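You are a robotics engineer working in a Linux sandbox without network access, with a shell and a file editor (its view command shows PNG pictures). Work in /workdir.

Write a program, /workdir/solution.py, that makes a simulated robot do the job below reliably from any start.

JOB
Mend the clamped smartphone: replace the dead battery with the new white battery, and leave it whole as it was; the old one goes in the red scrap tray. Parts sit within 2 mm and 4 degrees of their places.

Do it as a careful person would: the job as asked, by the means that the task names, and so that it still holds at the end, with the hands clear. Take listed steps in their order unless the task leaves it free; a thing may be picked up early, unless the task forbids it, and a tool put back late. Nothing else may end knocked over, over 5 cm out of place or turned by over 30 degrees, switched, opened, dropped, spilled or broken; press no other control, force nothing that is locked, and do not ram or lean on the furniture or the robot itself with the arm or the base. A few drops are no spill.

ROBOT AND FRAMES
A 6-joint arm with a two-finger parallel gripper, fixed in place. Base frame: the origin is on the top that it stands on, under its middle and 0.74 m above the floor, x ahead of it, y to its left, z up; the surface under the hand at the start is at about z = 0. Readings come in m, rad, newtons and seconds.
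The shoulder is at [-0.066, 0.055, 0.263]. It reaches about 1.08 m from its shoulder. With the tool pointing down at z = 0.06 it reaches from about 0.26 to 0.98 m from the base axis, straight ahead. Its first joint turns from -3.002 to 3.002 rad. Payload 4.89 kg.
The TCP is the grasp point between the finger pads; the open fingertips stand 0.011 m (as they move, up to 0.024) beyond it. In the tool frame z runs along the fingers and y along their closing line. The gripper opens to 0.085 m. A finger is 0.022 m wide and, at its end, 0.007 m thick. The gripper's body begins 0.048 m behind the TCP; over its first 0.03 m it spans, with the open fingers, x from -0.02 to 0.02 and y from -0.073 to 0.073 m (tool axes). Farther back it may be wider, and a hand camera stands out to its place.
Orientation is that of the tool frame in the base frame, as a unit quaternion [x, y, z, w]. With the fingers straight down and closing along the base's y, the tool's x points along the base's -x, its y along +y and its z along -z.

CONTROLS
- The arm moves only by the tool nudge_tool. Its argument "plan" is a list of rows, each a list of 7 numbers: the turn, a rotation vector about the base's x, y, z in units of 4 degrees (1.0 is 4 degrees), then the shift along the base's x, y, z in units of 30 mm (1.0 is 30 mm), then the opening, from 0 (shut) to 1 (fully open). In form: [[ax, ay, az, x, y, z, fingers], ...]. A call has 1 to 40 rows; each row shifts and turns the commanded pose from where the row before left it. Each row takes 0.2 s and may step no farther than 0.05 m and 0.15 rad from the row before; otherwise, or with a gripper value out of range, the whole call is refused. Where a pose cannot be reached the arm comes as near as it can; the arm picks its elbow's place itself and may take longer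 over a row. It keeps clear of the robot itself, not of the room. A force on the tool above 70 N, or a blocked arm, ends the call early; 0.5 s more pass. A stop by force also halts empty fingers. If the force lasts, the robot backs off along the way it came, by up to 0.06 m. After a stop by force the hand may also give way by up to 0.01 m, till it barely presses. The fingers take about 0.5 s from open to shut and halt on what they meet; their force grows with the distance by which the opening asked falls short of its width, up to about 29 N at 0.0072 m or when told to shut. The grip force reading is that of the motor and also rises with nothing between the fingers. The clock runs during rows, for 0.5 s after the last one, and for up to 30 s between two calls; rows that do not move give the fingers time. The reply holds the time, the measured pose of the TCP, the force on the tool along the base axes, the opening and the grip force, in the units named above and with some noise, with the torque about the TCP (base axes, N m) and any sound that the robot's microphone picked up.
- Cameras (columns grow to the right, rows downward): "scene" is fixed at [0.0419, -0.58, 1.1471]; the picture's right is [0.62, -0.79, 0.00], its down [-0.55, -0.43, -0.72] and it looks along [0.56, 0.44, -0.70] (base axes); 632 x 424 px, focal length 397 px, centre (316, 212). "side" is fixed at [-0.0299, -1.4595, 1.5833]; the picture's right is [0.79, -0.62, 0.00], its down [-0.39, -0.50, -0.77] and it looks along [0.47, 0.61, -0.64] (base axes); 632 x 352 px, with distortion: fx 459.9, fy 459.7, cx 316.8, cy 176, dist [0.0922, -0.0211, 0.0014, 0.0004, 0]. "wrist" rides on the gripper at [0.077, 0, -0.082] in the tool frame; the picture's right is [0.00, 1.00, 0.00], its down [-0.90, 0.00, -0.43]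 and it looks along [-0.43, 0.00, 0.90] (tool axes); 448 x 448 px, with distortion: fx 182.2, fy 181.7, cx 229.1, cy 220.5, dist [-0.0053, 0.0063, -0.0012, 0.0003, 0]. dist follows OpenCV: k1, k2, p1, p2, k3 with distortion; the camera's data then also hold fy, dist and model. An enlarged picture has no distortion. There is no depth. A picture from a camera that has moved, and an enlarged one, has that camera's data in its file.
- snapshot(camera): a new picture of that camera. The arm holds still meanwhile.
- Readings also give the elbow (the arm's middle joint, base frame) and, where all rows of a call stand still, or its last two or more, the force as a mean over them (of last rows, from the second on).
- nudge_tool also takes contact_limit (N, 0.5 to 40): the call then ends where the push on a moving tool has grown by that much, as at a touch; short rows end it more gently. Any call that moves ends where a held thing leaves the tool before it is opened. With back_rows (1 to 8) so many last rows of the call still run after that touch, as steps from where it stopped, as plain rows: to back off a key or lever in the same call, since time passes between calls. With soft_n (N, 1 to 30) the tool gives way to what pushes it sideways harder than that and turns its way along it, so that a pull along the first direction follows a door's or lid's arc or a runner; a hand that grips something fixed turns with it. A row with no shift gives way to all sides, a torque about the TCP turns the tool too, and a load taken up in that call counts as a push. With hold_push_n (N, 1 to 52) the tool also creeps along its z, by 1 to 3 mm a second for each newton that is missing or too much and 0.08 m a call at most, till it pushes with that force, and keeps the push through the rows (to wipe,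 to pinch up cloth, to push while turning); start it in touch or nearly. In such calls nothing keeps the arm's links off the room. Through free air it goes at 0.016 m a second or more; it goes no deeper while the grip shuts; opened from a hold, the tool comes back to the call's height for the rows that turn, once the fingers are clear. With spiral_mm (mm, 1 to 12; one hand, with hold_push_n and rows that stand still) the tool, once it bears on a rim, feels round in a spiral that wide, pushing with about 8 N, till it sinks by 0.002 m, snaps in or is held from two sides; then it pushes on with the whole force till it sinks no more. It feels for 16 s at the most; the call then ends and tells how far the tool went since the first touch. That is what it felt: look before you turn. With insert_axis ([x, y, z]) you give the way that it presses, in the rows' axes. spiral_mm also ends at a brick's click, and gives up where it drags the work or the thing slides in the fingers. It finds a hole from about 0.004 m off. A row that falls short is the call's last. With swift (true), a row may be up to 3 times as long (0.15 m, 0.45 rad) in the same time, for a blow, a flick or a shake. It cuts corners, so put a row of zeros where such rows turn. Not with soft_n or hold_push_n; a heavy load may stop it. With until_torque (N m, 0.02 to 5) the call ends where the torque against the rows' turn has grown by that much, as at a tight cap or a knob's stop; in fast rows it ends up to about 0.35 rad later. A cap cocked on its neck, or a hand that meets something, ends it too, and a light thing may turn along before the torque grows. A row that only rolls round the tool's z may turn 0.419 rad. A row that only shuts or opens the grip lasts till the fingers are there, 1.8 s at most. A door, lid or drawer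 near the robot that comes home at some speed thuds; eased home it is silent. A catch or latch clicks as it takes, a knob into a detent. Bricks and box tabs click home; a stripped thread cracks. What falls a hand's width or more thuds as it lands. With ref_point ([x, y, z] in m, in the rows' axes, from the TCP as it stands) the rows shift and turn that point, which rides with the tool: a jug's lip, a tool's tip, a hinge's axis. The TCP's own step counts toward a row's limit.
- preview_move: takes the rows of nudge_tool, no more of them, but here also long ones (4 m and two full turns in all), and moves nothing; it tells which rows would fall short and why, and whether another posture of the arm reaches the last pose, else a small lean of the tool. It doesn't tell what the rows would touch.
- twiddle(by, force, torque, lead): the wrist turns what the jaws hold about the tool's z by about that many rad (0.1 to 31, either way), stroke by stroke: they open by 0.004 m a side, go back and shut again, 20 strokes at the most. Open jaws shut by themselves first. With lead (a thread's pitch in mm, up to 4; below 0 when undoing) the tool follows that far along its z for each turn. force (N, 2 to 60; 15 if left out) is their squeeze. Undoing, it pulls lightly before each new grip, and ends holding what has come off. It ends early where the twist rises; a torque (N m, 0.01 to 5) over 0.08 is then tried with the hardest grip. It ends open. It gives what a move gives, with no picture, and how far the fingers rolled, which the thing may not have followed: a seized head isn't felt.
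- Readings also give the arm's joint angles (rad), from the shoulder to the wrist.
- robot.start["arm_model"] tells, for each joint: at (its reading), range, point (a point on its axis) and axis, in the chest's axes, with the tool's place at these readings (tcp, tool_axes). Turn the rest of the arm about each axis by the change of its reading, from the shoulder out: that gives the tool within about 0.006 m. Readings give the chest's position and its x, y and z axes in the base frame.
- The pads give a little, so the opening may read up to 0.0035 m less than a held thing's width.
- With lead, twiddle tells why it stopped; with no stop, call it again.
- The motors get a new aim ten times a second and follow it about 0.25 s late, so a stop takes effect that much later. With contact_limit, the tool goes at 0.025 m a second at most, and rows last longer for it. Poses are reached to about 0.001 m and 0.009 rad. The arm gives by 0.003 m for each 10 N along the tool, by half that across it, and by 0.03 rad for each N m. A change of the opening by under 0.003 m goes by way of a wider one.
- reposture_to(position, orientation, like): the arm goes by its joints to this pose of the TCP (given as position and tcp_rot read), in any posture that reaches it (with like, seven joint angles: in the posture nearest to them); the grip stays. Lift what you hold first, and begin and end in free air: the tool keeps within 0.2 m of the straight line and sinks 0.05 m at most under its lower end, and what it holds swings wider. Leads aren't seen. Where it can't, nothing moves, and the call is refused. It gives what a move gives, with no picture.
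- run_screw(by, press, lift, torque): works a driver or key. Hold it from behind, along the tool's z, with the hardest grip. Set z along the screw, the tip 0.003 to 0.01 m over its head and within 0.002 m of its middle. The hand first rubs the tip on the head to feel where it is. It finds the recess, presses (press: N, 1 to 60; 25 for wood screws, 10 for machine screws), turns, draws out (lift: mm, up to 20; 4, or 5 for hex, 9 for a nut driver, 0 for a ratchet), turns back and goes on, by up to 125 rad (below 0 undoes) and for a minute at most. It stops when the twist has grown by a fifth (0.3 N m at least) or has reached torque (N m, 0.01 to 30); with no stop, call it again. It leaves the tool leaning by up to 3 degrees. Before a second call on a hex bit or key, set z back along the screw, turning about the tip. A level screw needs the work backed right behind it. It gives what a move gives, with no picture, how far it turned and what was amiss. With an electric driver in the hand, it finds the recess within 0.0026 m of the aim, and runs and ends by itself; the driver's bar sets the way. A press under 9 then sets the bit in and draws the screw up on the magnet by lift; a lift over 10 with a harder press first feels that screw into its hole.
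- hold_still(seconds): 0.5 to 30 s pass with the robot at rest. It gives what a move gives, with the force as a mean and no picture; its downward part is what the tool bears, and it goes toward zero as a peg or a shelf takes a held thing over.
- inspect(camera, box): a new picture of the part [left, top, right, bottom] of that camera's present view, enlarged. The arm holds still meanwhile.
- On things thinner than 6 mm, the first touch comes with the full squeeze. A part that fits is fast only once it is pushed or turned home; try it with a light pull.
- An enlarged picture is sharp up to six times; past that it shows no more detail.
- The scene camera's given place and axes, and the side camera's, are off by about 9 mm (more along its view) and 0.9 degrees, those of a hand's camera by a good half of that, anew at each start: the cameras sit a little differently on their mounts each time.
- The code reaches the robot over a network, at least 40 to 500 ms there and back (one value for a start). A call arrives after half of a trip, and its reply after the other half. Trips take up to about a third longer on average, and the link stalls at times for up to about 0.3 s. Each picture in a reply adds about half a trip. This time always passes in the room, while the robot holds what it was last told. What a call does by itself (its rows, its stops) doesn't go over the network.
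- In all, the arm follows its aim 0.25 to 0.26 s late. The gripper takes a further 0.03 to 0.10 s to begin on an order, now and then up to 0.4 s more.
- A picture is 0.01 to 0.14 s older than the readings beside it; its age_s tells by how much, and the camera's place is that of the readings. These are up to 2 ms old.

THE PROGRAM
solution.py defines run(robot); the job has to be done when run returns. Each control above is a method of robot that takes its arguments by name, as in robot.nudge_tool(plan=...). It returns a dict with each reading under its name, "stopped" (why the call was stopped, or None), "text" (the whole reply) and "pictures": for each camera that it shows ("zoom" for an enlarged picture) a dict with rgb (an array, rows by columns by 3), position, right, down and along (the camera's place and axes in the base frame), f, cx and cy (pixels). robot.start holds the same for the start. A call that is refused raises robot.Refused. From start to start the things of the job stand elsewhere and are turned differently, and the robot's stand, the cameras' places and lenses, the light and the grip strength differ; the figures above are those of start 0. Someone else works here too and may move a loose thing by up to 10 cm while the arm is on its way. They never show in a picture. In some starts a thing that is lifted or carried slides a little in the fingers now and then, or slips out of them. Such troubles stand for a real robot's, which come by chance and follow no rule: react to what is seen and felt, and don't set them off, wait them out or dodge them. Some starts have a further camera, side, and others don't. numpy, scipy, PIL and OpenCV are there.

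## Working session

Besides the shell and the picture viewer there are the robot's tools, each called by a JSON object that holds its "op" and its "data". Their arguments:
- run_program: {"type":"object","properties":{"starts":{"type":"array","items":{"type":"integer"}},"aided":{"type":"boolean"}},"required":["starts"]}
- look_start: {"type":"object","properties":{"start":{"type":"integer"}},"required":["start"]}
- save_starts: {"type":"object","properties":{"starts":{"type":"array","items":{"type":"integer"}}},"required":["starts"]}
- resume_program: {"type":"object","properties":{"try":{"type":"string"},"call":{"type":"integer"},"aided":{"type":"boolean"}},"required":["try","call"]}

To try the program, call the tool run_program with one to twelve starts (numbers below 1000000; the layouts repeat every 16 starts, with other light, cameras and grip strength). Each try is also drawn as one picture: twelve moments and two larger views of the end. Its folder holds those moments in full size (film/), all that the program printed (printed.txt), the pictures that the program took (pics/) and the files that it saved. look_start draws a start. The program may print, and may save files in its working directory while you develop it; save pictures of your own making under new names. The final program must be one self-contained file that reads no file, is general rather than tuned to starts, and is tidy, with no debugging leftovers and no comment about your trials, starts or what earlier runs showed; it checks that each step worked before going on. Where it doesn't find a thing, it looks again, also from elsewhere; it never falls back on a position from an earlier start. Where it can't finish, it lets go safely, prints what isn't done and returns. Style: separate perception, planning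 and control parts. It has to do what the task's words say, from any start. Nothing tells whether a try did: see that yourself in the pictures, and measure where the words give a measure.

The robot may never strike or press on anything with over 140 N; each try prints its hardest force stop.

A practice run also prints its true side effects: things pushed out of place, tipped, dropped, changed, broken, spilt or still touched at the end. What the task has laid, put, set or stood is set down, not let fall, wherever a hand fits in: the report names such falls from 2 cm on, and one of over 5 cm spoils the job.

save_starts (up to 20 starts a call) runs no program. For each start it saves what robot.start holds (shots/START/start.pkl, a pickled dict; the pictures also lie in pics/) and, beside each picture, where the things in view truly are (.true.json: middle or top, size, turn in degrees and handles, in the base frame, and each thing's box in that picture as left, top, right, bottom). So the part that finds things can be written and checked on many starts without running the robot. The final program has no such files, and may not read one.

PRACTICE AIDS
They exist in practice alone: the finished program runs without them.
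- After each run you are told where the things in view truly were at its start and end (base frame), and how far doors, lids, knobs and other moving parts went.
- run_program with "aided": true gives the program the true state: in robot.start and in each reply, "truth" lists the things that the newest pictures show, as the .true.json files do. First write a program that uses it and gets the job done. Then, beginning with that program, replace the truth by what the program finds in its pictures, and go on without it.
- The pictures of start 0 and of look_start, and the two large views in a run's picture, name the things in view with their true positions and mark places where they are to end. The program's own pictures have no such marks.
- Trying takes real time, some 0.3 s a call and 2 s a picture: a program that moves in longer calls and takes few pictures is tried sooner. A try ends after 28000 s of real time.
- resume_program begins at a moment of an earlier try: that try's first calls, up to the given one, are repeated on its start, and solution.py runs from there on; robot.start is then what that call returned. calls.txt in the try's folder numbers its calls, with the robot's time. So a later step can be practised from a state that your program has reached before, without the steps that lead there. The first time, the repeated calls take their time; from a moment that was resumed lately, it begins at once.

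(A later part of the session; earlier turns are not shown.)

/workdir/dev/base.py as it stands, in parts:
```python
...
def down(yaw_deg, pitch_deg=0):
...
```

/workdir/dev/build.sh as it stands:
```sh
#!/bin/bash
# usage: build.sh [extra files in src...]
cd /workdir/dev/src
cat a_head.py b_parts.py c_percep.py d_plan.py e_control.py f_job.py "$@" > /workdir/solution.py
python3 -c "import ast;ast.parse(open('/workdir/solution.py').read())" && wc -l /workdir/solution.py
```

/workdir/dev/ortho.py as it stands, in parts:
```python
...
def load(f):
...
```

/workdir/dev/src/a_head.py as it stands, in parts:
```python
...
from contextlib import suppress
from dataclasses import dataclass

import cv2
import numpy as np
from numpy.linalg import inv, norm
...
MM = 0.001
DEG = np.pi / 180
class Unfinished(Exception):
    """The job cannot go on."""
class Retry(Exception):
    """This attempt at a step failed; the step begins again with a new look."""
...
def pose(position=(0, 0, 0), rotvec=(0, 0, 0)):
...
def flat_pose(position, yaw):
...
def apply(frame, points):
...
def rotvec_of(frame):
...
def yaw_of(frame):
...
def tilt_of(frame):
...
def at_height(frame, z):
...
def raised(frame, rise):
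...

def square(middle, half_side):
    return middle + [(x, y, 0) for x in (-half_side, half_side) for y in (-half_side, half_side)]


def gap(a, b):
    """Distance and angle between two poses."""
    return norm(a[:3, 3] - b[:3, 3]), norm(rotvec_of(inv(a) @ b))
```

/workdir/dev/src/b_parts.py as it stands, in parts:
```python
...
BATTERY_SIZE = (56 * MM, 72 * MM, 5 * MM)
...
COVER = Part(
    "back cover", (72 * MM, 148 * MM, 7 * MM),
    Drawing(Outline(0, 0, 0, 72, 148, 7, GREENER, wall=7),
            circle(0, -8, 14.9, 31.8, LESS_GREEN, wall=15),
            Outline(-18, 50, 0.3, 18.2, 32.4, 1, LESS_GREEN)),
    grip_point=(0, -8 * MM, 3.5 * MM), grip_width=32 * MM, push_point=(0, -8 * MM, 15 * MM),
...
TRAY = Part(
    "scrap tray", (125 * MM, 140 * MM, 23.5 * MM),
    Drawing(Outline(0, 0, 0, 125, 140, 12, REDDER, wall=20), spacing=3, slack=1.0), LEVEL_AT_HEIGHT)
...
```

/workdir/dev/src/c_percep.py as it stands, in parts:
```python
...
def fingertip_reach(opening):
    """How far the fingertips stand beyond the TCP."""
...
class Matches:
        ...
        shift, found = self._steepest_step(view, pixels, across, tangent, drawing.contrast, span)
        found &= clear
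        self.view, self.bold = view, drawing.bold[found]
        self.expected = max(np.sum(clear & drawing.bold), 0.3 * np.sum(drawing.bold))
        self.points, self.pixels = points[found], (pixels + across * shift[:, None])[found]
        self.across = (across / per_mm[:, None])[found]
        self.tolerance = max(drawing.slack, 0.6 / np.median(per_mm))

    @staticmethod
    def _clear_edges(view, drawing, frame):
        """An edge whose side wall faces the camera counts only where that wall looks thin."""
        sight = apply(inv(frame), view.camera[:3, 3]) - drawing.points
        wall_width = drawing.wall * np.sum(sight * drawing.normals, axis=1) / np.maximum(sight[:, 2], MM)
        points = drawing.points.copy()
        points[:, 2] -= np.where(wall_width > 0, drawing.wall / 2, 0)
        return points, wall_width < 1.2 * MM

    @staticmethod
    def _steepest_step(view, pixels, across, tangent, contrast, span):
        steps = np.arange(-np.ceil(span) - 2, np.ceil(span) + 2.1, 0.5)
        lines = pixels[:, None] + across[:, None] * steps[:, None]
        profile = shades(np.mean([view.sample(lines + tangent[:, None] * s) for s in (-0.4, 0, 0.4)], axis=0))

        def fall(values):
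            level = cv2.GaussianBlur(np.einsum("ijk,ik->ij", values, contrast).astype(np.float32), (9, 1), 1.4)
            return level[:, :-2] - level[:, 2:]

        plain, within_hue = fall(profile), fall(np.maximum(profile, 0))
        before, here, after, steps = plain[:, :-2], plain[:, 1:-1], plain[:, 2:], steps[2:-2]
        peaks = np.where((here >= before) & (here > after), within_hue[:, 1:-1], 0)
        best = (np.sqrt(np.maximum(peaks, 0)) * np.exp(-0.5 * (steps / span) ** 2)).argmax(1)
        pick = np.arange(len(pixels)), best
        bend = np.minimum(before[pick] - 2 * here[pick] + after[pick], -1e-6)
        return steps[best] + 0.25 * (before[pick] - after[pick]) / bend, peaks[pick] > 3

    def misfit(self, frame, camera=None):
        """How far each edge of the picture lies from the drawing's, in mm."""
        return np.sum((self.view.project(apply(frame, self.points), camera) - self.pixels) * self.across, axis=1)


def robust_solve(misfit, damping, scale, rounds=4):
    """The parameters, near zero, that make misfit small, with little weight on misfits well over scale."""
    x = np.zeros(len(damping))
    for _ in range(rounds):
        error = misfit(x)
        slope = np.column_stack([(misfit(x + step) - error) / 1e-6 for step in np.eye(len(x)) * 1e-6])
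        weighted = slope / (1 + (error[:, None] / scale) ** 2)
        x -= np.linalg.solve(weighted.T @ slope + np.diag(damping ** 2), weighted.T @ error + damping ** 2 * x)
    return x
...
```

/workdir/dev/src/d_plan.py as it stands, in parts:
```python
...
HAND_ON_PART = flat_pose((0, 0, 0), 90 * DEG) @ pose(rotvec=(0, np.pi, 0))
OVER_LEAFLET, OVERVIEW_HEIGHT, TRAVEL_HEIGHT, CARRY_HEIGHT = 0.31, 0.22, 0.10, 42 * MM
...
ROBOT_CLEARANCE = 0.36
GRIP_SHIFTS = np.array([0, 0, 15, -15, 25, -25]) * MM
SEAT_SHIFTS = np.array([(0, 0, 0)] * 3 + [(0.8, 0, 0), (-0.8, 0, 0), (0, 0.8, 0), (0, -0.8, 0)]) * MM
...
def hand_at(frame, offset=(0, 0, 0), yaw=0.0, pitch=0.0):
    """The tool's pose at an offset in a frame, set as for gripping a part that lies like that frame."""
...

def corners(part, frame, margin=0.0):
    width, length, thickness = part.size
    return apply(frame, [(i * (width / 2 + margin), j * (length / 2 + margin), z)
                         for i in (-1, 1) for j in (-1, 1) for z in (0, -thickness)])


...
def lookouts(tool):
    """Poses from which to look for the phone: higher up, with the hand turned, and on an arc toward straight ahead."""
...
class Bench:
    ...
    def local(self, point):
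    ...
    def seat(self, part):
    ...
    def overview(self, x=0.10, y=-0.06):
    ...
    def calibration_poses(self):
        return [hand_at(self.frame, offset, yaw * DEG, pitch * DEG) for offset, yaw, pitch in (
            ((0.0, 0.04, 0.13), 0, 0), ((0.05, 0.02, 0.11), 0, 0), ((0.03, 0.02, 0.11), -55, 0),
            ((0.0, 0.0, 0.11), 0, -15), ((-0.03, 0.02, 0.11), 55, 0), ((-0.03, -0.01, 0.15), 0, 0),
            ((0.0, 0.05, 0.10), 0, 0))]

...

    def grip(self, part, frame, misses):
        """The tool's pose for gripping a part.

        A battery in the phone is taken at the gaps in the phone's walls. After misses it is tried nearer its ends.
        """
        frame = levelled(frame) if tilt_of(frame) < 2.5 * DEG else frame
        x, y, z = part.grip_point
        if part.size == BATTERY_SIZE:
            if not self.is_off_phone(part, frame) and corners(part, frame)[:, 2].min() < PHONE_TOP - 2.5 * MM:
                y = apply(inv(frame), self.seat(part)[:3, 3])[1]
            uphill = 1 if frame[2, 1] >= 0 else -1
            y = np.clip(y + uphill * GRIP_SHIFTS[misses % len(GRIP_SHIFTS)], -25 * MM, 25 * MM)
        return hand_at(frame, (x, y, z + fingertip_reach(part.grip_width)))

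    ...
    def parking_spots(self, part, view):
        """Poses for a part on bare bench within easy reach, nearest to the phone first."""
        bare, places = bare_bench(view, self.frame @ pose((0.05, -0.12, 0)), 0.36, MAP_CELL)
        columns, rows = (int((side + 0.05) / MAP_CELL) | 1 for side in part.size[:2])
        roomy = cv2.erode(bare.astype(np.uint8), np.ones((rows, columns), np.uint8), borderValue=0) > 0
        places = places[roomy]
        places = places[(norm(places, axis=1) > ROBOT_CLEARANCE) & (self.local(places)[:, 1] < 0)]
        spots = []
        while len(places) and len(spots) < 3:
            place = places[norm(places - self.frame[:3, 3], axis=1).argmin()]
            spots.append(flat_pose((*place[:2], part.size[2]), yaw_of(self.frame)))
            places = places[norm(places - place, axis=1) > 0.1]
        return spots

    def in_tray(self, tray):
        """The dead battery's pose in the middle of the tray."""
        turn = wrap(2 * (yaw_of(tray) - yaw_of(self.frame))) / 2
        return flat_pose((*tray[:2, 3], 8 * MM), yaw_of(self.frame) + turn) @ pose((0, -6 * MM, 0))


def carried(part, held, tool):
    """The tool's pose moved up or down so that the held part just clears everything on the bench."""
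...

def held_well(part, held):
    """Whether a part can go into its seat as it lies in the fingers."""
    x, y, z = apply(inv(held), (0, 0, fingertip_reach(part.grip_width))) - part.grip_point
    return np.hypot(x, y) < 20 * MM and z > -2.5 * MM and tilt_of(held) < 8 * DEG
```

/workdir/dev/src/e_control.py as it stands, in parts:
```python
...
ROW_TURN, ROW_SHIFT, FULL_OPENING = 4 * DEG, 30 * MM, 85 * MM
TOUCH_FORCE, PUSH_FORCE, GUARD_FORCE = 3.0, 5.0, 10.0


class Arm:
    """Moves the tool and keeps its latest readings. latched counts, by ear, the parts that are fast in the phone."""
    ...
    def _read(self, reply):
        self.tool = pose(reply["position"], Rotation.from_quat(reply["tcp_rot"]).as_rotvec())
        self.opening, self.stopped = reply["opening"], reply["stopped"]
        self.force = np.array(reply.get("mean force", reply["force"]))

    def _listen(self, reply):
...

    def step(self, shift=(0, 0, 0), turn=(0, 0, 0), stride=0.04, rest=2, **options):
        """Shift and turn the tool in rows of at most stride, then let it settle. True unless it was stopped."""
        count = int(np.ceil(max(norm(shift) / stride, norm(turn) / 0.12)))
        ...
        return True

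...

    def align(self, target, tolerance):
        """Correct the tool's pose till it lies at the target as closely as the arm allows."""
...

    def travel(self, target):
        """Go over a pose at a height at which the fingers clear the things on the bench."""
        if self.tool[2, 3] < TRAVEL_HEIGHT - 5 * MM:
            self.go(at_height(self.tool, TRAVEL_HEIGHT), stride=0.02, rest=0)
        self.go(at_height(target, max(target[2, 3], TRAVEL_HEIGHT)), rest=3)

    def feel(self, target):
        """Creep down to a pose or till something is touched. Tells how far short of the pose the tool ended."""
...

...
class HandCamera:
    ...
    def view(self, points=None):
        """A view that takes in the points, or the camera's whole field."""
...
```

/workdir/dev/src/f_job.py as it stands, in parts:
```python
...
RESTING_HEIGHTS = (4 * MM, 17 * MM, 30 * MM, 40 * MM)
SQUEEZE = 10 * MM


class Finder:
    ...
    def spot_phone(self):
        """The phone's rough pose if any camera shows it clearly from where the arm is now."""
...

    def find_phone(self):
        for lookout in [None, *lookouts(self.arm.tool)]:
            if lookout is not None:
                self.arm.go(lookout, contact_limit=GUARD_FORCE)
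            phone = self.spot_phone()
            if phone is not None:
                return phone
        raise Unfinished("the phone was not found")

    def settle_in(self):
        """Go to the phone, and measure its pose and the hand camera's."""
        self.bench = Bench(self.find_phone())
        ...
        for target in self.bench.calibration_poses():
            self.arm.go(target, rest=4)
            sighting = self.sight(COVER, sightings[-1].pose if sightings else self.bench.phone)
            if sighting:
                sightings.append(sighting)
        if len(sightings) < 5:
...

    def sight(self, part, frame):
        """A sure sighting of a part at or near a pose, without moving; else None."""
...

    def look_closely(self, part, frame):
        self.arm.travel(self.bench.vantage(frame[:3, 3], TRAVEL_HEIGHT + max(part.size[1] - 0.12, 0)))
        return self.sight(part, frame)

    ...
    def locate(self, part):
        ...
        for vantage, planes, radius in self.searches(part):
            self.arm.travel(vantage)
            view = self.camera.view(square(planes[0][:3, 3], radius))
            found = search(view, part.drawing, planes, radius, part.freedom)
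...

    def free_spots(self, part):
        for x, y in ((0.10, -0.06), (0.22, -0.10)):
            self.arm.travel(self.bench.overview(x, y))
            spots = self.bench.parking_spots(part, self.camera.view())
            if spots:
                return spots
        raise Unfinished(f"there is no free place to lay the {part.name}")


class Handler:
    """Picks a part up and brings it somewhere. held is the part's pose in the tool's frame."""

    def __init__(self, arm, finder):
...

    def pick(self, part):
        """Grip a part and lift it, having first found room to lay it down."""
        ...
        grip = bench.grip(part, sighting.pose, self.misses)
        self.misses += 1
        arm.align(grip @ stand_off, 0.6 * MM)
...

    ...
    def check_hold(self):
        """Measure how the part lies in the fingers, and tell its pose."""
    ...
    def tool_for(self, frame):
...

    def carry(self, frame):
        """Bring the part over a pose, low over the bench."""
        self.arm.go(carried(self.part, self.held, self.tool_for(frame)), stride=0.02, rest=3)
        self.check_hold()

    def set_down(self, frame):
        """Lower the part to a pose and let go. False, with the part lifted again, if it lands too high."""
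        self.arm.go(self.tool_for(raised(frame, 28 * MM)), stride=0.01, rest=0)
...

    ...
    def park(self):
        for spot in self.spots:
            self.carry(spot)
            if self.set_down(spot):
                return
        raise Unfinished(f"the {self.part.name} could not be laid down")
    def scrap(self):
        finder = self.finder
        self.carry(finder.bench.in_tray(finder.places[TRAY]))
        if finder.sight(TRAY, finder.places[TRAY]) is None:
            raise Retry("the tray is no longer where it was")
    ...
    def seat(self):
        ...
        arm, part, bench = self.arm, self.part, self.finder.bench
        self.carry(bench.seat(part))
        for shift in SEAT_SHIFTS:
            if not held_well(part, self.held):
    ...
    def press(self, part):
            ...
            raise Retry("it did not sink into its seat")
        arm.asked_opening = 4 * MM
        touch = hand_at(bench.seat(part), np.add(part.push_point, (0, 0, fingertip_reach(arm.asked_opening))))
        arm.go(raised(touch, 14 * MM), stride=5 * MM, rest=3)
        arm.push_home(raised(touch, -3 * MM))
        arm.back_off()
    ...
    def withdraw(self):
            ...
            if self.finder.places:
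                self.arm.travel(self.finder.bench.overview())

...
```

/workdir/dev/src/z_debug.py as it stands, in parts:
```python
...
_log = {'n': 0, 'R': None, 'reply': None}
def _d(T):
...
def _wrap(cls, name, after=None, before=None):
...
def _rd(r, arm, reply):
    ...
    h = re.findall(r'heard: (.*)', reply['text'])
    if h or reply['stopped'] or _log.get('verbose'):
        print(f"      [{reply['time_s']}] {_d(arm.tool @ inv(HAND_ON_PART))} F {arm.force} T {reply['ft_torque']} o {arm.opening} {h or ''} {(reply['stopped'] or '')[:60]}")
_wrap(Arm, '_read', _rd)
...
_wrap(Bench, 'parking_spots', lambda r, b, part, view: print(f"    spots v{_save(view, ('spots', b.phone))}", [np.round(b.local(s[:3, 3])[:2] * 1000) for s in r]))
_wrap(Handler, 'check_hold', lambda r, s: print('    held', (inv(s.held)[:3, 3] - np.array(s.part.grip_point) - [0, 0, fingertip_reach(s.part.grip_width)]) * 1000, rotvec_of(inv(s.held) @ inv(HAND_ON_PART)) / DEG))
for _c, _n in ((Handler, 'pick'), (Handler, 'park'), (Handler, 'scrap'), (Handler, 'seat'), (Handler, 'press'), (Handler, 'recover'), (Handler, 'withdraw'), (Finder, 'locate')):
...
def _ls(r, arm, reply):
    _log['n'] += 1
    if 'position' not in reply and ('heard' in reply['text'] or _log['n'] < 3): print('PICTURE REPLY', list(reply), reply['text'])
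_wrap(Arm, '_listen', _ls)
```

```bash
cd /workdir; cat runs/024_start5/printed.txt | cut -c1-700
```

```text
{'stopped': None, 'text': 'every row is in reach', 'every row is in reach': '', 'truth': [{'name': 'white battery', 'centre': [0.198, -0.42, 0.017], 'size': [0.055, 0.084, 0.005], 'yaw': -75.0, 'tilt': 0, 'foot_top_z': [0.014, 0.019]}, {'name': 'camera cover plate', 'centre': [0.228, -0.254, 0.032], 'size': [0.061, 0.041, 0.007], 'yaw': -90.0, 'tilt': 0, 'foot_top_z': [0.029, 0.036]}, {'name': 'green back cover', 'centre': [0.18, -0.254, 0.036], 'size': [0.072, 0.148, 0.022], 'yaw': -90.0, 'tilt': 0, 'foot_top_z': [0.025, 0.047]}, {'name': 'red scrap tray', 'top': [0.184, -0.56, 0.003], 'size': [0.108, 0.124], 'yaw': -88.0}, {'name': 'leaflet', 'centre': [0.417, -0.296, 0.133], 'size': [0.42
{'stopped': None, 'text': 'every row is in reach', 'every row is in reach': '', 'truth': [{'name': 'white battery', 'centre': [0.198, -0.42, 0.017], 'size': [0.055, 0.084, 0.005], 'yaw': -75.0, 'tilt': 0, 'foot_top_z': [0.014, 0.019]}, {'name': 'camera cover plate', 'centre': [0.228, -0.254, 0.032], 'size': [0.061, 0.041, 0.007], 'yaw': -90.0, 'tilt': 0, 'foot_top_z': [0.029, 0.036]}, {'name': 'green back cover', 'centre': [0.18, -0.254, 0.036], 'size': [0.072, 0.148, 0.022], 'yaw': -90.0, 'tilt': 0, 'foot_top_z': [0.025, 0.047]}, {'name': 'red scrap tray', 'top': [0.184, -0.56, 0.003], 'size': [0.108, 0.124], 'yaw': -88.0}, {'name': 'leaflet', 'centre': [0.417, -0.296, 0.133], 'size': [0.42
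{'stopped': None, 'text': "would fall short: row 2 (row 2: the arm would meet the robot's body; short by 0.168 m and 0.0 rad; no clear posture reaches the last pose from here; it does with the tool turned by [0.0, 0.262, 0.0] rad about the base axes)", 'would fall short': "row 2 (row 2: the arm would meet the robot's body; short by 0.168 m and 0.0 rad; no clear posture reaches the last pose from here; it does with the tool turned by [0.0, 0.262, 0.0] rad about the base axes)", 'truth': [{'name': 'white battery', 'centre': [0.198, -0.42, 0.017], 'size': [0.055, 0.084, 0.005], 'yaw': -75.0, 'tilt': 0, 'foot_top_z': [0.014, 0.019]}, {'name': 'camera cover plate', 'centre': [0.228, -0.254, 0.032
{'stopped': None, 'text': "would fall short: row 3 (row 3: the arm would meet the robot's body; short by 0.056 m and 0.0 rad; no clear posture reaches the last pose from here; it does with the tool turned by [0.0, 0.262, 0.0] rad about the base axes)", 'would fall short': "row 3 (row 3: the arm would meet the robot's body; short by 0.056 m and 0.0 rad; no clear posture reaches the last pose from here; it does with the tool turned by [0.0, 0.262, 0.0] rad about the base axes)", 'truth': [{'name': 'white battery', 'centre': [0.198, -0.42, 0.017], 'size': [0.055, 0.084, 0.005], 'yaw': -75.0, 'tilt': 0, 'foot_top_z': [0.014, 0.019]}, {'name': 'camera cover plate', 'centre': [0.228, -0.254, 0.032
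pitch 4 [' 18b', ' 22b', ' 26b', ' 30b', ' 40b', ' 25b', ' 34b', ' ok ', ' 11b']
pitch 0 ['  8b', ' 10b', ' 17b', ' 21b', ' 33b', ' 14b', ' 33b', ' ok ', ' ok ']
pitch -3 [' ok ', ' ok ', '  8b', ' 14b', ' 26b', ' 10b', ' 31b', ' ok ', ' ok ']
pitch -6 [' ok ', ' ok ', ' ok ', '  5b', ' 19b', '  6b', ' 30b', ' ok ', ' ok ']
pitch -9 [' ok ', ' ok ', ' ok ', ' ok ', '  8b', ' ok ', ' 30b', ' ok ', ' ok ']
pitch -15 [' ok ', ' ok ', ' ok ', ' ok ', ' ok ', ' ok ', ' 31b', ' ok ', ' ok ']
{'stopped': None, 'text': 'would fall short: row 1 (row 1: joint 6 at its end (1 is at the shoulder); short by 0.002 m and 0.052 rad; another posture of the arm reaches the last pose)', 'would fall short': 'row 1 (row 1: joint 6 at its end (1 is at the shoulder); short by 0.002 m and 0.052 rad; another posture of the arm reaches the last pose)', 'truth': [{'name': 'white battery', 'centre': [0.198, -0.42, 0.017], 'size': [0.055, 0.084, 0.005], 'yaw': -75.0, 'tilt': 0, 'foot_top_z': [0.014, 0.019]}, {'name': 'camera cover plate', 'centre': [0.228, -0.254, 0.032], 'size': [0.061, 0.041, 0.007], 'yaw': -90.0, 'tilt': 0, 'foot_top_z': [0.029, 0.036]}, {'name': 'green back cover', 'centre': [0.18
{'stopped': None, 'text': 'every row is in reach', 'every row is in reach': '', 'truth': [{'name': 'white battery', 'centre': [0.198, -0.42, 0.017], 'size': [0.055, 0.084, 0.005], 'yaw': -75.0, 'tilt': 0, 'foot_top_z': [0.014, 0.019]}, {'name': 'camera cover plate', 'centre': [0.228, -0.254, 0.032], 'size': [0.061, 0.041, 0.007], 'yaw': -90.0, 'tilt': 0, 'foot_top_z': [0.029, 0.036]}, {'name': 'green back cover', 'centre': [0.18, -0.254, 0.036], 'size': [0.072, 0.148, 0.022], 'yaw': -90.0, 'tilt': 0, 'foot_top_z': [0.025, 0.047]}, {'name': 'red scrap tray', 'top': [0.184, -0.56, 0.003], 'size': [0.108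, 0.124], 'yaw': -88.0}, {'name': 'leaflet', 'centre': [0.417, -0.296, 0.133], 'size': [0.42
[0.0005 0.0206 0.1109] [0. 0. 0.] {'stopped': None, 'time_s': 26.2, 'position': [0.2006, -0.2545, 0.1109], 'tcp_rot': [0.0, 1.0, 0.0, 0.0], 'force': [0.1, 0.3, -0.1], 'mean force': [-0.13, -0.06, -0.22], 'ft_torque': [-0.05, -0.04, -0.01], 'opening': 0.0855, 'finger_force': 0.0, 'joint angles': [-1.545, -0.119, 0.0, 2.7, 2.581, 1.571, -1.545], 'elbow': [0.065, 0.0514, 0.6849], "joints allow a turn about the tool's z of": [4.538, -1.396]}
[ 0.0005 -0.0112  0.0992] [0. 0. 0.] {'stopped': None, 'time_s': 28.3, 'position': [0.1688, -0.2545, 0.0992], 'tcp_rot': [0.0, 1.0, 0.0, 0.0], 'force': [0.4, -0.2, 1.2], 'mean force': [-0.33, -0.08, -0.02], 'ft_torque': [-0.03, -0.01, 0.0], 'opening': 0.0855, 'finger_force': 0.0, 'joint angles': [-1.672, -0.106, 0.0, 2.749, 2.644, 1.571, -1.672], 'elbow': [0.0693, 0.0444, 0.6885], "joints allow a turn about the tool's z of": [2.094, 0.0]}
[-0.0081 -0.0167  0.0998] [0. 0. 0.] {'stopped': None, 'time_s': 29.4, 'position': [0.1633, -0.2459, 0.0998], 'tcp_rot': [0.0, 1.0, 0.0, 0.0], 'force': [-0.7, -0.5, 0.3], 'ft_torque': [0.03, 0.05, 0.02], 'opening': 0.0855, 'finger_force': 0.1, 'joint angles': [-1.7, -0.147, 0.0, 2.775, 2.63, 1.571, -1.7], 'elbow': [0.0768, 0.061, 0.6838], 'out of reach, approached as far as the arm can': "row 2 (row 2: the arm would meet the robot's body; short by 0.004 m and 0.0 rad)", "joints allow a turn about the tool's z of": [1.92, 0.0]}
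[0.0296 0.0205 0.1094] [0. 0. 0.] {'stopped': None, 'time_s': 31.5, 'position': [0.2005, -0.2836, 0.1094], 'tcp_rot': [0.0, 1.0, 0.0, 0.0], 'force': [-0.4, -1.0, 0.4], 'mean force': [0.76, 0.15, -0.52], 'ft_torque': [0.04, -0.02, 0.03], 'opening': 0.0855, 'finger_force': 0.1, 'joint angles': [-1.548, -0.035, 0.0, 2.637, 2.601, 1.571, -1.548], 'elbow': [0.0701, 0.0182, 0.6873], "joints allow a turn about the tool's z of": [4.538, -1.396]}
```

```bash
cd /workdir/dev/src && python3 - <<'EOF'
a=open('a_head.py').read()
a=a.replace('''def square(middle''','''def outward(frame, distance):
    """A pose moved away from the robot's axis."""
    return pose((*frame[:2, 3] * distance / norm(frame[:2, 3]), 0)) @ frame


def difference(start, end):
    """The shift and the turn, in the base's axes, that lead from one pose to another."""
    return end[:3, 3] - start[:3, 3], rotvec_of(end @ inv(start))


def square(middle''')
a=a.replace('''    return norm(a[:3, 3] - b[:3, 3]), norm(rotvec_of(inv(a) @ b))''','''    return tuple(map(norm, difference(a, b)))''')
open('a_head.py','w').write(a)

d=open('d_plan.py').read()
d=d.replace("GRIP_SHIFTS =","FINGER_WIDTH = 22 * MM\nLEANS = np.array([0, -3, -6, -9, -14]) * DEG\nGRIP_SHIFTS =")
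d=d.replace('''def corners(part''','''def fingertips_at(frame, point, opening, lean):
    """The tool's pose with its fingertips at a point in a frame, leaning about their closing line."""
    dip = max(FINGER_WIDTH / 2 * np.sin(abs(lean)) - 0.7 * MM, 0)
    return hand_at(frame, np.add(point, (0, 0, dip)), pitch=lean) @ pose((0, 0, -fingertip_reach(opening)))


def ways(start, end):
    """Lists of waypoints between two poses: the straight way, then ever wider swings round the robot's body."""
    yield [end]
    shift, turn = difference(start, end)
    halfway = pose(start[:3, 3] + shift / 2, rotvec_of(pose(rotvec=turn / 2) @ start))
    for swing in (0.04, 0.08, 0.14):
        yield [outward(halfway, swing), end]


def corners(part''')
d=d.replace('''            ((0.0, 0.0, 0.11), 0, -15), ((-0.03, 0.02, 0.11), 55, 0), ((-0.03, -0.01, 0.15), 0, 0),
''','''            ((0.0, 0.0, 0.11), 0, -15), ((-0.02, 0.02, 0.15), 0, 0), ((-0.01, 0.03, 0.13), 50, 0),
''')
d=d.replace("def grip(self, part, frame, misses):","def grip(self, part, frame, misses, lean):")
d=d.replace("return hand_at(frame, (x, y, z + fingertip_reach(part.grip_width)))","return fingertips_at(frame, (x, y, z), part.grip_width, lean)")
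old=d[d.index("        spots = []\n        while len(places)"):d.index("    def in_tray")]
d=d.replace(old,'''        while len(places):
            place = places[norm(places - self.frame[:3, 3], axis=1).argmin()]
            yield flat_pose((*place[:2], part.size[2]), yaw_of(self.frame))
            places = places[norm(places - place, axis=1) > 0.07]

''')
old=d[d.index("def held_well"):]
d=d.replace(old,'''def held_well(part, held):
    """Whether a part can go into its seat as it lies in the fingers."""
    x, y, z = apply(inv(held), (0, 0, fingertip_reach(part.grip_width))) - part.grip_point
    return np.hypot(x, y) < 20 * MM and z > -3 * MM and tilt_of(held) < 18 * DEG


''')
open('d_plan.py','w').write(d)

e=open('e_control.py').read()
e=e.replace('''        self.opening, self.stopped = reply["opening"], reply["stopped"]
''','''        self.opening, self.stopped = reply["opening"], reply["stopped"]
        self.fell_short = "out of reach" in reply["text"]
''')
old=e[e.index("    def step(self"):e.index("    def align(")]
e=e.replace(old,'''    @staticmethod
    def _rows(shift, turn, count, opening):
        row = np.concatenate([np.divide(turn, ROW_TURN), np.divide(shift, ROW_SHIFT)]) / max(count, 1)
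        return [[*row.tolist(), min(opening / FULL_OPENING, 1.0)]] * count

    def reaches(self, *waypoints):
        """Whether the arm could go through the waypoints from where it is."""
        rows = [row for start, end in zip([self.tool, *waypoints], waypoints)
                for row in self._rows(*difference(start, end), 8, self.asked_opening + SQUEEZE)]
        return "fall short" not in self.robot.preview_move(plan=rows)["text"]

    def step(self, shift=NOTHING, turn=NOTHING, stride=0.04, rest=2, **options):
        """Shift and turn the tool in rows of at most stride, then let it settle. True if all rows ran."""
        count = int(np.ceil(max(norm(shift) / stride, norm(turn) / 0.12)))
        rows = self._rows(shift, turn, count, self.asked_opening) + self._rows(NOTHING, NOTHING, rest, self.asked_opening)
        for first in range(0, len(rows), 40):
            self._read(self._listen(self.robot.nudge_tool(plan=rows[first:first + 40], **options)))
            if self.stopped and "left the tool" in self.stopped:
                raise Retry("it slipped out of the fingers")
            if self.stopped or self.fell_short:
                return False
        return True

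    def move(self, target, **options):
        return self.step(*difference(self.tool, target), **options)

    def go(self, target, **options):
        """A move through free air, which has to arrive."""
        if not self.move(target, **options):
            raise Retry(f"a move was stopped ({self.stopped or 'out of reach'})")

    def cross(self, target, stride=0.04):
        """Go to a pose by the shortest way that is in reach. False if there is none."""
        for way in ways(self.tool, target):
            if self.reaches(*way):
                if all(self.move(waypoint, stride=stride, rest=3) for waypoint in way):
                    return True
                if self.stopped:
                    raise Retry(f"a move was stopped ({self.stopped})")
        return False

''')
old=e[e.index("    def travel(self"):e.index("    def feel(")]
e=e.replace(old,'''    def travel(self, target):
        """Go over a pose at a height at which the fingers clear the things on the bench. False if out of reach."""
        if self.tool[2, 3] < TRAVEL_HEIGHT - 5 * MM:
            self.go(at_height(self.tool, TRAVEL_HEIGHT), stride=0.02, rest=0)
        return self.cross(at_height(target, max(target[2, 3], TRAVEL_HEIGHT)))

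''')
e=e.replace("TOUCH_FORCE, PUSH_FORCE, GUARD_FORCE = 3.0, 5.0, 10.0\n","TOUCH_FORCE, PUSH_FORCE, GUARD_FORCE = 3.0, 5.0, 10.0\nSQUEEZE = 10 * MM\nNOTHING = (0, 0, 0)\n")
open('e_control.py','w').write(e)

f=open('f_job.py').read()
f=f.replace("SQUEEZE = 10 * MM\n","")
old=f[f.index("    def find_phone"):f.index("    def settle_in")]
f=f.replace(old,'''    def find_phone(self):
        phone = self.spot_phone()
        for lookout in lookouts(self.arm.tool):
            if phone is None and self.arm.reaches(lookout):
                self.arm.go(lookout, contact_limit=GUARD_FORCE)
                phone = self.spot_phone()
        if phone is None:
            raise Unfinished("the phone was not found")
        return phone

''')
f=f.replace('''            self.arm.go(target, rest=4)
            sighting = self.sight(COVER, sightings[-1].pose if sightings else self.bench.phone)
            if sighting:
''','''            expected = sightings[-1].pose if sightings else self.bench.phone
            if self.arm.cross(target) and (sighting := self.sight(COVER, expected)):
''')
f=f.replace('''    def look_closely(self, part, frame):
        self.arm.travel(self.bench.vantage''','''    def look_from(self, viewpoint):
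        """Go to a viewpoint or, if that is too near the robot, to one farther out."""
        return any(self.arm.travel(outward(viewpoint, push)) for push in (0, 0.03, 0.06, 0.12))

    def look_closely(self, part, frame):
        self.look_from(self.bench.vantage''')
f=f.replace("            self.arm.travel(vantage)\n","            self.look_from(vantage)\n")
old=f[f.index("    def free_spots"):f.index("class Handler")]
f=f.replace(old,'''    def free_spots(self, part):
        """Up to three places on the bench where the hand can lay a part down."""
        for x, y in ((0.10, -0.06), (0.22, -0.10)):
            self.look_from(self.bench.overview(x, y))
            spots = (spot for spot in self.bench.parking_spots(part, self.camera.view())
                     if self.arm.reaches(outward(self.bench.grip(part, spot, 0, 0), -20 * MM)))
            if chosen := list(islice(spots, 3)):
                return chosen
        raise Unfinished(f"there is no free place to lay the {part.name}")


''')
old=f[f.index("    def pick(self"):f.index("        self.misses += 1")]
f=f.replace(old,'''    def least_lean(self, poses_at):
        """The least lean of the hand with which it has room to spare at all the poses that poses_at(lean) gives."""
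        for lean in LEANS:
            tight = [outward(raised(target, -3 * MM), -4 * MM) for target in poses_at(lean)]
            if all(self.arm.reaches(outward(at_height(target, TRAVEL_HEIGHT), 0.04), target) for target in tight):
                return lean
        return LEANS[-1]

    def pick(self, part):
        """Grip a part and lift it, having first found room to lay it down."""
        arm, bench = self.arm, self.finder.bench
        expected = self.finder.places[part]
        arm.asked_opening = part.grip_width + (10 * MM if part.size == BATTERY_SIZE else 14 * MM)
        self.spots = self.finder.free_spots(part)
        lean = self.least_lean(lambda lean: [bench.grip(part, frame, self.misses, lean)
                                             for frame in (expected, bench.seat(part))])
        stand_off = pose((0, 0, -(22 * MM if part is COVER else 14 * MM)))
        above = bench.grip(part, expected, self.misses, lean) @ stand_off
        if not arm.travel(above):
            self.misses += 1
            raise Retry("it lies out of reach")
        arm.go(above, stride=5 * MM, rest=3, contact_limit=GUARD_FORCE)
        sighting = self.finder.sight(part, expected)
        if sighting is None or gap(sighting.pose, expected)[0] > 10 * MM:
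            raise Retry("it is no longer where it was")
        grip = bench.grip(part, sighting.pose, self.misses, lean)
''')
old=f[f.index("    def carry(self"):f.index("    def set_down")]
f=f.replace(old,'''    def carry(self, frame):
        """Bring the part over a pose, low over the bench. False if there is no way."""
        arrived = self.arm.cross(carried(self.part, self.held, self.tool_for(frame)), stride=0.02)
        self.check_hold()
        return arrived

''')
f=f.replace('''            self.carry(spot)
            if self.set_down(spot):
''','''            if self.carry(spot) and self.set_down(spot):
''')
f=f.replace('''        self.carry(finder.bench.in_tray(finder.places[TRAY]))
''','''        if not self.carry(finder.bench.in_tray(finder.places[TRAY])):
            raise Retry("the tray is out of reach")
''')
f=f.replace('''        self.carry(bench.seat(part))
''','''        if not self.carry(bench.seat(part)):
            raise Retry("its seat is out of reach")
''')
old=f[f.index("        arm.asked_opening = 4 * MM"):f.index("        arm.go(raised(touch, 14")]
f=f.replace(old,'''        arm.asked_opening = 4 * MM
        touch_at = partial(fingertips_at, bench.seat(part), part.push_point, arm.asked_opening)
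        touch = touch_at(self.least_lean(lambda lean: [touch_at(lean)]))
''')
f=f.replace("self.arm.travel(self.finder.bench.overview())","self.finder.look_from(self.finder.bench.overview())")
open('f_job.py','w').write(f)
a=open('a_head.py').read()
a=a.replace("from dataclasses import dataclass\n","from dataclasses import dataclass\nfrom functools import partial\nfrom itertools import islice\n")
open('a_head.py','w').write(a)
z=open('z_debug.py').read()
import re
z=re.sub(r"_wrap\(Bench, 'parking_spots'.*\n","_wrap(Finder, 'free_spots', lambda r, f, part: print('    spots', [np.round(f.bench.local(s[:3, 3])[:2] * 1000) for s in r]))\n_wrap(Handler, 'least_lean', lambda r, *a: r and print('    lean', r / DEG))\n_wrap(Arm, 'reaches', lambda r, s, *w: r or print('    unreachable', [_d(x @ inv(HAND_ON_PART))[:40] for x in w]))\n",z)
z=z.replace("if h or reply['stopped'] or","if h or reply['stopped'] or arm.fell_short or").replace("{(reply['stopped'] or '')[:60]}","{(reply['stopped'] or '')[:60]} {'SHORT' if arm.fell_short else ''}")
z=z.replace("('heard' in reply['text'] or _log['n'] < 3)","'heard' in reply['text']")
z=z.replace("inv(HAND_ON_PART)) / DEG))","inv(HAND_ON_PART)) / DEG, 'ff', _log['reply']['finger_force']))")
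z+="_wrap(Arm, 'reaches', lambda *a: _log.update(n=_log['n'] + 1))\n"
open('z_debug.py','w').write(z)
EOF
/workdir/dev/build.sh z_debug.py
```

```text
1218 /workdir/solution.py
```

{"op": "run_program", "data": {"starts": [5,8,14,0], "aided": true}}

```text
start 5: the program ran to its end; ended at 150 s after 136 calls; force stops 0; side effects: none; picture: runs/025_start5/film.png
truly, at the start (base frame, m): white battery middle [0.198, -0.42, 0.017], turned -75.0 degrees; camera cover plate middle [0.228, -0.254, 0.032], turned -90.0 degrees; green back cover middle [0.18, -0.254, 0.036], turned -90.0 degrees; red scrap tray top [0.184, -0.56, 0.003], turned -88.0 degrees; red scrap tray middle [0.184, -0.56, 0.012], turned -88.0 degrees; leaflet middle [0.417, -0.296, 0.133], turned -95.0 degrees; battery rest middle [0.192, -0.422, 0.007], turned -75.0 degrees; steel tweezers middle [0.455, -0.674, 0.002], turned -70.0 degrees
truly, at the end (base frame, m): white battery middle [0.198, -0.42, 0.017], turned -75.0 degrees; camera cover plate middle [0.093, -0.44, 0.003], turned -90.0 degrees; green back cover middle [0.012, -0.582, 0.011], turned -90.0 degrees; dead battery middle [0.175, -0.254, 0.028], turned -90.0 degrees; red scrap tray top [0.184, -0.56, 0.003], turned -88.0 degrees; battery rest middle [0.192, -0.422, 0.007], turned -75.0 degrees; red scrap tray middle [0.184, -0.56, 0.012], turned -88.0 degrees; leaflet middle [0.417, -0.296, 0.133], turned -95.0 degrees
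chable ['[ 180.07 -216.32   26.3 ] yaw 0.00 tilt ']
    spots [array([186., -88.])]
    sight camera cover plate: v20 q 0.98 [-0.11 47.72 31.34] yaw 0.31 tilt [ 0.59 -0.19] TRUE [0.228, -0.254, 0.032] -90.0 tilt 0
    feel short -0.0 lateral [ 0.07 -0.28] F [ 0.33 -0.36  0.33]
      [108.1] [-17.84  49.56  56.3 ] yaw 0.37 tilt [ 0. -0.] F [-0.07 -0.39  0.37] T [0.01, -0.01, -0.03] o 0.0149 ['pop']  
    fingers 6 -> 14.9 ff 28.6 F [-0.07 -0.39  0.37] z 56.3
    sight camera cover plate: v21 q 1.00 [ 0.72 47.84 43.14] yaw 0.22 tilt [0.11 0.13] TRUE [0.228, -0.255, 0.045] -90.0 tilt 0
    held [ 0.1  -0.87  0.93] [ 0.09 -0.16  0.16] ff 28.4
  park  t=110.0 call=100 cpu=5
    sight camera cover plate: v22 q 1.00 [185.19 -88.05  42.52] yaw -0.20 tilt [ 0.1  -0.15] TRUE [0.092, -0.439, 0.045] -90.0 tilt 0
    held [ 0.12 -0.97  1.14] [-0.05 -0.02  0.1 ] ff 28.7
      [122.4] [168.45 -86.32  27.6 ] yaw -0.09 tilt [ 0.23 -0.11] F [-0.1 -0.9  0.8] T [-0.03, 0.0, -0.01] o 0.0149  stopped in row 29: the force on the tool changed by as much  
    feel short 4.2 lateral [-0.64 -0.34] F [-0.1 -0.9  0.8]
    fingers 25 -> 24.9 ff 0.0 F [-0.34  0.1   0.1 ] z 27.6
  locate camera cover plate t=127.1 call=108 cpu=6
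    sight camera cover plate: v23 q 0.93 [186.22 -87.25   1.49] yaw -0.13 tilt [-0.19  0.13] TRUE [0.093, -0.44, 0.003] -90.0 tilt 0
Done: take off the camera cover plate.
  locate scrap tray t=130.1 call=112 cpu=6
    search v24 scrap tray n1 r0.25: q 0.98 [307.21   3.7   23.5 ] yaw -178.28 tilt [0. 0.]
    sight scrap tray: v25 q 1.00 [306.39   3.89  23.5 ] yaw -178.38 tilt [0. 0.] TRUE [0.184, -0.56, 0.012] -88.0 tilt 0
  locate dead battery t=136.8 call=118 cpu=7
    sight dead battery: v26 q 0.95 [  0.01 -10.97  30.33] yaw 0.02 tilt [ 0.19 -0.42] 
  pick dead battery t=140.2 call=121 cpu=7
    unreachable ['[  86.02 -164.87   20.77] yaw 0.00 tilt ']
    unreachable ['[ 158.   -172.36   20.77] yaw 0.00 tilt ']
    unreachable ['[ 222.02 -203.02   20.77] yaw 0.00 tilt ']
    unreachable ['[  86.02 -164.87   20.77] yaw 0.00 tilt ']
    unreachable ['[ 158.   -172.36   20.77] yaw 0.00 tilt ']
    unreachable ['[  82.25 -232.88   20.77] yaw 0.00 tilt ']
    unreachable ['[ 154.22 -241.03   20.77] yaw 0.00 tilt ']
Stopped: there is no free place to lay the dead battery. Not done: put the dead battery in the scrap tray; fit the new battery; fit the camera cover plate; fit the back cover; leave the dead battery in the scrap tray.
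  withdraw  t=146.4 call=134 cpu=7

start 8: the program ran to its end; ended at 8 s after 9 calls; force stops 0; side effects: none; picture: runs/025_start8/film.png
truly, at the start (base frame, m): white battery middle [0.278, -0.358, 0.017], turned -64.0 degrees; camera cover plate middle [0.328, -0.204, 0.032], turned -90.0 degrees; green back cover middle [0.28, -0.204, 0.036], turned -90.0 degrees; red scrap tray top [0.239, -0.523, 0.003], turned -79.0 degrees; red scrap tray middle [0.239, -0.523, 0.012], turned -79.0 degrees; battery rest middle [0.272, -0.361, 0.007], turned -64.0 degrees
truly, at the end (base frame, m): white battery middle [0.278, -0.358, 0.017], turned -64.0 degrees; camera cover plate middle [0.328, -0.204, 0.032], turned -90.0 degrees; green back cover middle [0.28, -0.204, 0.036], turned -90.0 degrees; red scrap tray top [0.239, -0.523, 0.003], turned -79.0 degrees; red scrap tray middle [0.239, -0.523, 0.012], turned -79.0 degrees; battery rest middle [0.272, -0.361, 0.007], turned -64.0 degrees
    search v1 back cover n1 r0.06: q 0.79 [ 291.15 -207.88   23.41] yaw -89.75 tilt [0. 0.]
      [2.7] [ 229.22 -260.13  320.3 ] yaw -0.25 tilt [0. 0.] F [-0.3 -0.4  0.1] T [-0.03, 0.01, -0.03] o 0.0852   SHORT
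Finding the phone: a move was stopped (out of reach).
    search v2 back cover n1 r0.06: q 0.78 [-11.73   6.8   22.56] yaw -0.02 tilt [0. 0.]
      [5.4] [ 229.39 -260.3   320.3 ] yaw -0.23 tilt [0. 0.] F [-0.3 -0.4 -0.1] T [0.03, 0.0, 0.03] o 0.0852   SHORT
Finding the phone: a move was stopped (out of reach).
    search v3 back cover n1 r0.06: q 0.80 [-11.1    6.37  23.06] yaw 0.03 tilt [0. 0.]
      [8.0] [ 229.24 -260.39  320.3 ] yaw -0.26 tilt [0. 0.] F [-0.2 -0.4  0.2] T [0.0, 0.0, 0.03] o 0.0852   SHORT
Finding the phone: a move was stopped (out of reach).
Stopped: the phone could not be measured. Not done: take off the back cover; take off the camera cover plate; put the dead battery in the scrap tray; fit the new battery; fit the camera cover plate; fit the back cover; leave the dead battery in the scrap tray.
  withdraw  t=8.0 call=9 cpu=2

start 14: the program ran to its end; ended at 34 s after 42 calls; force stops 0; side effects: none; picture: runs/025_start14/film.png
truly, at the start (base frame, m): white battery middle [0.219, -0.409, 0.017], turned -105.0 degrees; camera cover plate middle [0.228, -0.254, 0.032], turned -90.0 degrees; green back cover middle [0.18, -0.254, 0.036], turned -90.0 degrees; red scrap tray top [0.084, -0.546, 0.003], turned -90.0 degrees; leaflet middle [0.44, -0.169, 0.133], turned -88.0 degrees; battery rest middle [0.213, -0.407, 0.007], turned -105.0 degrees
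truly, at the end (base frame, m): white battery middle [0.219, -0.409, 0.017], turned -105.0 degrees; camera cover plate middle [0.228, -0.254, 0.032], turned -90.0 degrees; green back cover middle [0.18, -0.254, 0.036], turned -90.0 degrees; red scrap tray top [0.084, -0.546, 0.003], turned -90.0 degrees; battery rest middle [0.213, -0.407, 0.007], turned -105.0 degrees; red scrap tray middle [0.084, -0.546, 0.012], turned -90.0 degrees; leaflet middle [0.44, -0.169, 0.133], turned -88.0 degrees
    search v1 back cover n1 r0.06: q 0.93 [ 173.64 -241.12   40.11] yaw -89.48 tilt [0. 0.]
    search v2 back cover n1 r0.1: q 0.92 [16.35  4.61 29.88] yaw -0.61 tilt [0. 0.]
    sight back cover: v3 q 0.92 [ 0.42  0.28 29.53] yaw 0.01 tilt [ 0.19 -0.09] TRUE [0.18, -0.254, 0.036] -90.0 tilt 0
    sight back cover: v4 q 0.92 [ 0.65 -0.09 29.73] yaw 0.03 tilt [0.47 0.04] TRUE [0.18, -0.254, 0.036] -90.0 tilt 0
    sight back cover: v5 q 0.95 [ 2.35 -4.84 29.69] yaw 0.07 tilt [ 0.14 -0.22] TRUE [0.18, -0.254, 0.036] -90.0 tilt 0
    sight back cover: v6 q 0.94 [ 0.65 -0.4  28.34] yaw -0.04 tilt [ 0.11 -0.06] TRUE [0.18, -0.254, 0.036] -90.0 tilt 0
    sight back cover: v7 q 0.95 [ 0.4   0.22 29.53] yaw 0.05 tilt [ 0.22 -0.11] TRUE [0.18, -0.254, 0.036] -90.0 tilt 0
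    sight back cover: v8 q 0.93 [-4.29  1.73 29.75] yaw 0.02 tilt [0.36 0.25] TRUE [0.18, -0.254, 0.036] -90.0 tilt 0
    sight back cover: v9 q 0.92 [ 0.62  0.1  29.5 ] yaw 0.04 tilt [ 0.21 -0.05] TRUE [0.18, -0.254, 0.036] -90.0 tilt 0
  calib 7 mount [ 4.93 -2.5  -4.  ] [ 0.12 -0.27 -0.14] phone [ 179.91 -254.07   32.  ] -90.04 misfit 0.068 TRUE [0.18, -0.254, 0.036] -90.0 tilt 0
  locate back cover t=25.0 call=27 cpu=3
    sight back cover: v10 q 0.94 [-0.06 -0.01 31.99] yaw 0.00 tilt [-0.15  0.04] TRUE [0.18, -0.254, 0.036] -90.0 tilt 0
  pick back cover t=26.8 call=30 cpu=3
    unreachable ['[  98.19 -130.77   33.8 ] yaw -0.00 tilt']
    unreachable ['[ 130.01 -191.41   33.8 ] yaw -0.00 tilt']
    unreachable ['[  94.2 -130.8   33.8] yaw -0.00 tilt [0']
    unreachable ['[  90.03 -198.91   33.8 ] yaw -0.00 tilt']
Stopped: there is no free place to lay the back cover. Not done: take off the back cover; take off the camera cover plate; put the dead battery in the scrap tray; fit the new battery; fit the camera cover plate; fit the back cover; leave the dead battery in the scrap tray.
  withdraw  t=31.5 call=40 cpu=3

start 0: the program ran to its end; ended at 356 s after 288 calls; force stops 0; side effects: none; picture: runs/025_start0/film.png
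truly, at the start (base frame, m): white battery middle [0.557, 0.326, 0.017], turned -16.0 degrees; camera cover plate middle [0.404, 0.328, 0.032], turned 0.0 degrees; green back cover middle [0.404, 0.28, 0.036], turned 0.0 degrees; red scrap tray top [0.73, 0.222, 0.003], turned -32.0 degrees; leaflet middle [0.304, 0.515, 0.133], turned 8.0 degrees; amber tape roll middle [-0.016, 0.575, 0.01], turned 0.0 degrees
truly, at the end (base frame, m): white battery middle [0.404, 0.275, 0.028], turned 0.0 degrees; camera cover plate middle [0.404, 0.328, 0.032], turned -1.0 degrees; green back cover middle [0.404, 0.28, 0.036], turned 0.0 degrees; dead battery middle [0.73, 0.221, 0.007], turned -32.0 degrees; red scrap tray top [0.73, 0.222, 0.003], turned -32.0 degrees; battery rest middle [0.555, 0.32, 0.007], turned -16.0 degrees; red scrap tray middle [0.73, 0.222, 0.012], turned -32.0 degrees; leaflet middle [0.304, 0.515, 0.133], turned 8.0 degrees
ilt 0
    held [-0.23  1.14 -0.19] [ 0.19 -0.83 -0.35] ff 23.4
    fingers 25 -> 25.0 ff 0.1 F [ 0.24 -0.03 -0.86] z 56.5
  locate camera cover plate t=289.1 call=232 cpu=9
    sight camera cover plate: v44 q 0.90 [-0.08 48.44 30.68] yaw -0.81 tilt [-1.13 -2.12] TRUE [0.404, 0.328, 0.032] -1.0 tilt 0
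Done: fit the camera cover plate.
  locate back cover t=291.9 call=236 cpu=9
    sight back cover: v45 q 0.93 [-121.73  -16.21    6.77] yaw -0.01 tilt [-0.12  0.09] TRUE [0.282, 0.264, 0.011] 0.0 tilt 0
  pick back cover t=294.6 call=239 cpu=9
    spots [array([ 118., -112.]), array([ 182., -144.])]
    sight back cover: v46 q 0.95 [-121.59  -16.35    6.86] yaw -0.05 tilt [-0.08  0.02] TRUE [0.282, 0.264, 0.011] 0.0 tilt 0
    feel short -0.9 lateral [-0.32 -0.26] F [ 0.3  -0.18  0.07]
    fingers 22 -> 30.7 ff 28.1 F [-0.12  0.07  0.37] z 32.9
    sight back cover: v47 q 0.94 [-121.45  -16.07   48.53] yaw -0.05 tilt [0.03 0.01] TRUE [0.283, 0.264, 0.053] 0.0 tilt 0
    held [ 0.01  0.23 -0.73] [-0.18  0.38  0.16] ff 28.0
  seat  t=318.5 call=256 cpu=10
    sight back cover: v48 q 0.93 [-0.58  0.63 49.1 ] yaw 4.23 tilt [-2.19  1.05] TRUE [0.403, 0.281, 0.053] 4.0 tilt 2
    held [ 0.28 -0.41 -1.76] [ 1.16  2.35 -4.07] ff 28.2
    sight back cover: v49 q 0.94 [-0.12  0.49 40.76] yaw 0.02 tilt [-0.12 -0.19] TRUE [0.404, 0.28, 0.045] 0.0 tilt 0
    held [ 0.32 -0.58 -1.73] [ 1.19  2.37 -4.08] ff 27.7
      [334.1] [ 0.55 -8.38 57.1 ] yaw -4.06 tilt [ 2.31 -1.13] F [-0.5  1.2 -2.3] T [0.02, -0.03, 0.01] o 0.0307 ['snap'] stopped in row 9: the force on the tool changed by as much a 
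    feel short 3.0 lateral [-0.28 -0.09] F [-0.5  1.2 -2.3]
    sight back cover: v50 q 0.88 [ 0.23  0.01 32.08] yaw 0.04 tilt [ 0.02 -0.04] TRUE [0.404, 0.28, 0.036] 0.0 tilt 0
    held [ 0.31 -0.36 -1.77] [ 0.96  2.35 -4.11] ff 27.8
    fingers 41 -> 40.9 ff 0.1 F [0.   0.17 0.33] z 57.1
  locate back cover t=344.1 call=276 cpu=10
    sight back cover: v51 q 0.94 [-0.04 -0.08 31.97] yaw 0.05 tilt [-0.05 -0.02] TRUE [0.404, 0.28, 0.036] 0.0 tilt 0
Done: fit the back cover.
  locate scrap tray t=347.1 call=280 cpu=10
    sight scrap tray: v52 q 1.00 [326.44 -58.09  23.5 ] yaw 148.17 tilt [0. 0.] TRUE [0.73, 0.222, 0.012] -32.0 tilt 0
  locate dead battery t=350.7 call=283 cpu=10
    sight dead battery: v53 q 0.94 [322.97 -63.45   7.53] yaw -31.61 tilt [ 1.15 -1.99] TRUE [0.73, 0.221, 0.007] -32.0 tilt 0
Done: leave the dead battery in the scrap tray.
  withdraw  t=352.8 call=286 cpu=10
```

```bash
cd /workdir; python3 - <<'EOF'
import pickle,glob,numpy as np,json
from scipy.spatial.transform import Rotation as R
for d in sorted(glob.glob('shots/*'),key=lambda s:int(s.split('/')[-1])):
    s=pickle.load(open(d+'/start.pkl','rb'))
    T={}
    for f in glob.glob(d+'/**/*.true.json',recursive=True):
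        for t in json.load(open(f)):
            if 'centre' in t: T[t['name']]=t
    c=T['green back cover']; a=np.radians(c['yaw']); M=np.array([[np.cos(a),np.sin(a)],[-np.sin(a),np.cos(a)]])
    loc=lambda p: np.round(M@(np.array(p[:2])-c['centre'][:2]),2)
    print(d,c['yaw'],'robot',loc([0,0]),'start',s['position'],loc(s['position']),'scene cam',np.round(s['pictures']['scene']['position'],2),loc(s['pictures']['scene']['position']),'q',s['joint angles'])
EOF
python3 -c "
import cv2,numpy as np
a=cv2.imread('/workdir/runs/025_start8/film.png')[600:,:640];b=cv2.imread('/workdir/runs/025_start14/film.png')[600:];c=cv2.imread('/workdir/runs/025_start5/film.png')[600:]
a=cv2.imread('/workdir/runs/025_start8/film.png')[600:]
cv2.imwrite('/tmp/m.png',np.vstack([a,b,c]))"
```

```text
Traceback (most recent call last):
  File "<stdin>", line 9, in <module>
KeyError: 'green back cover'
```

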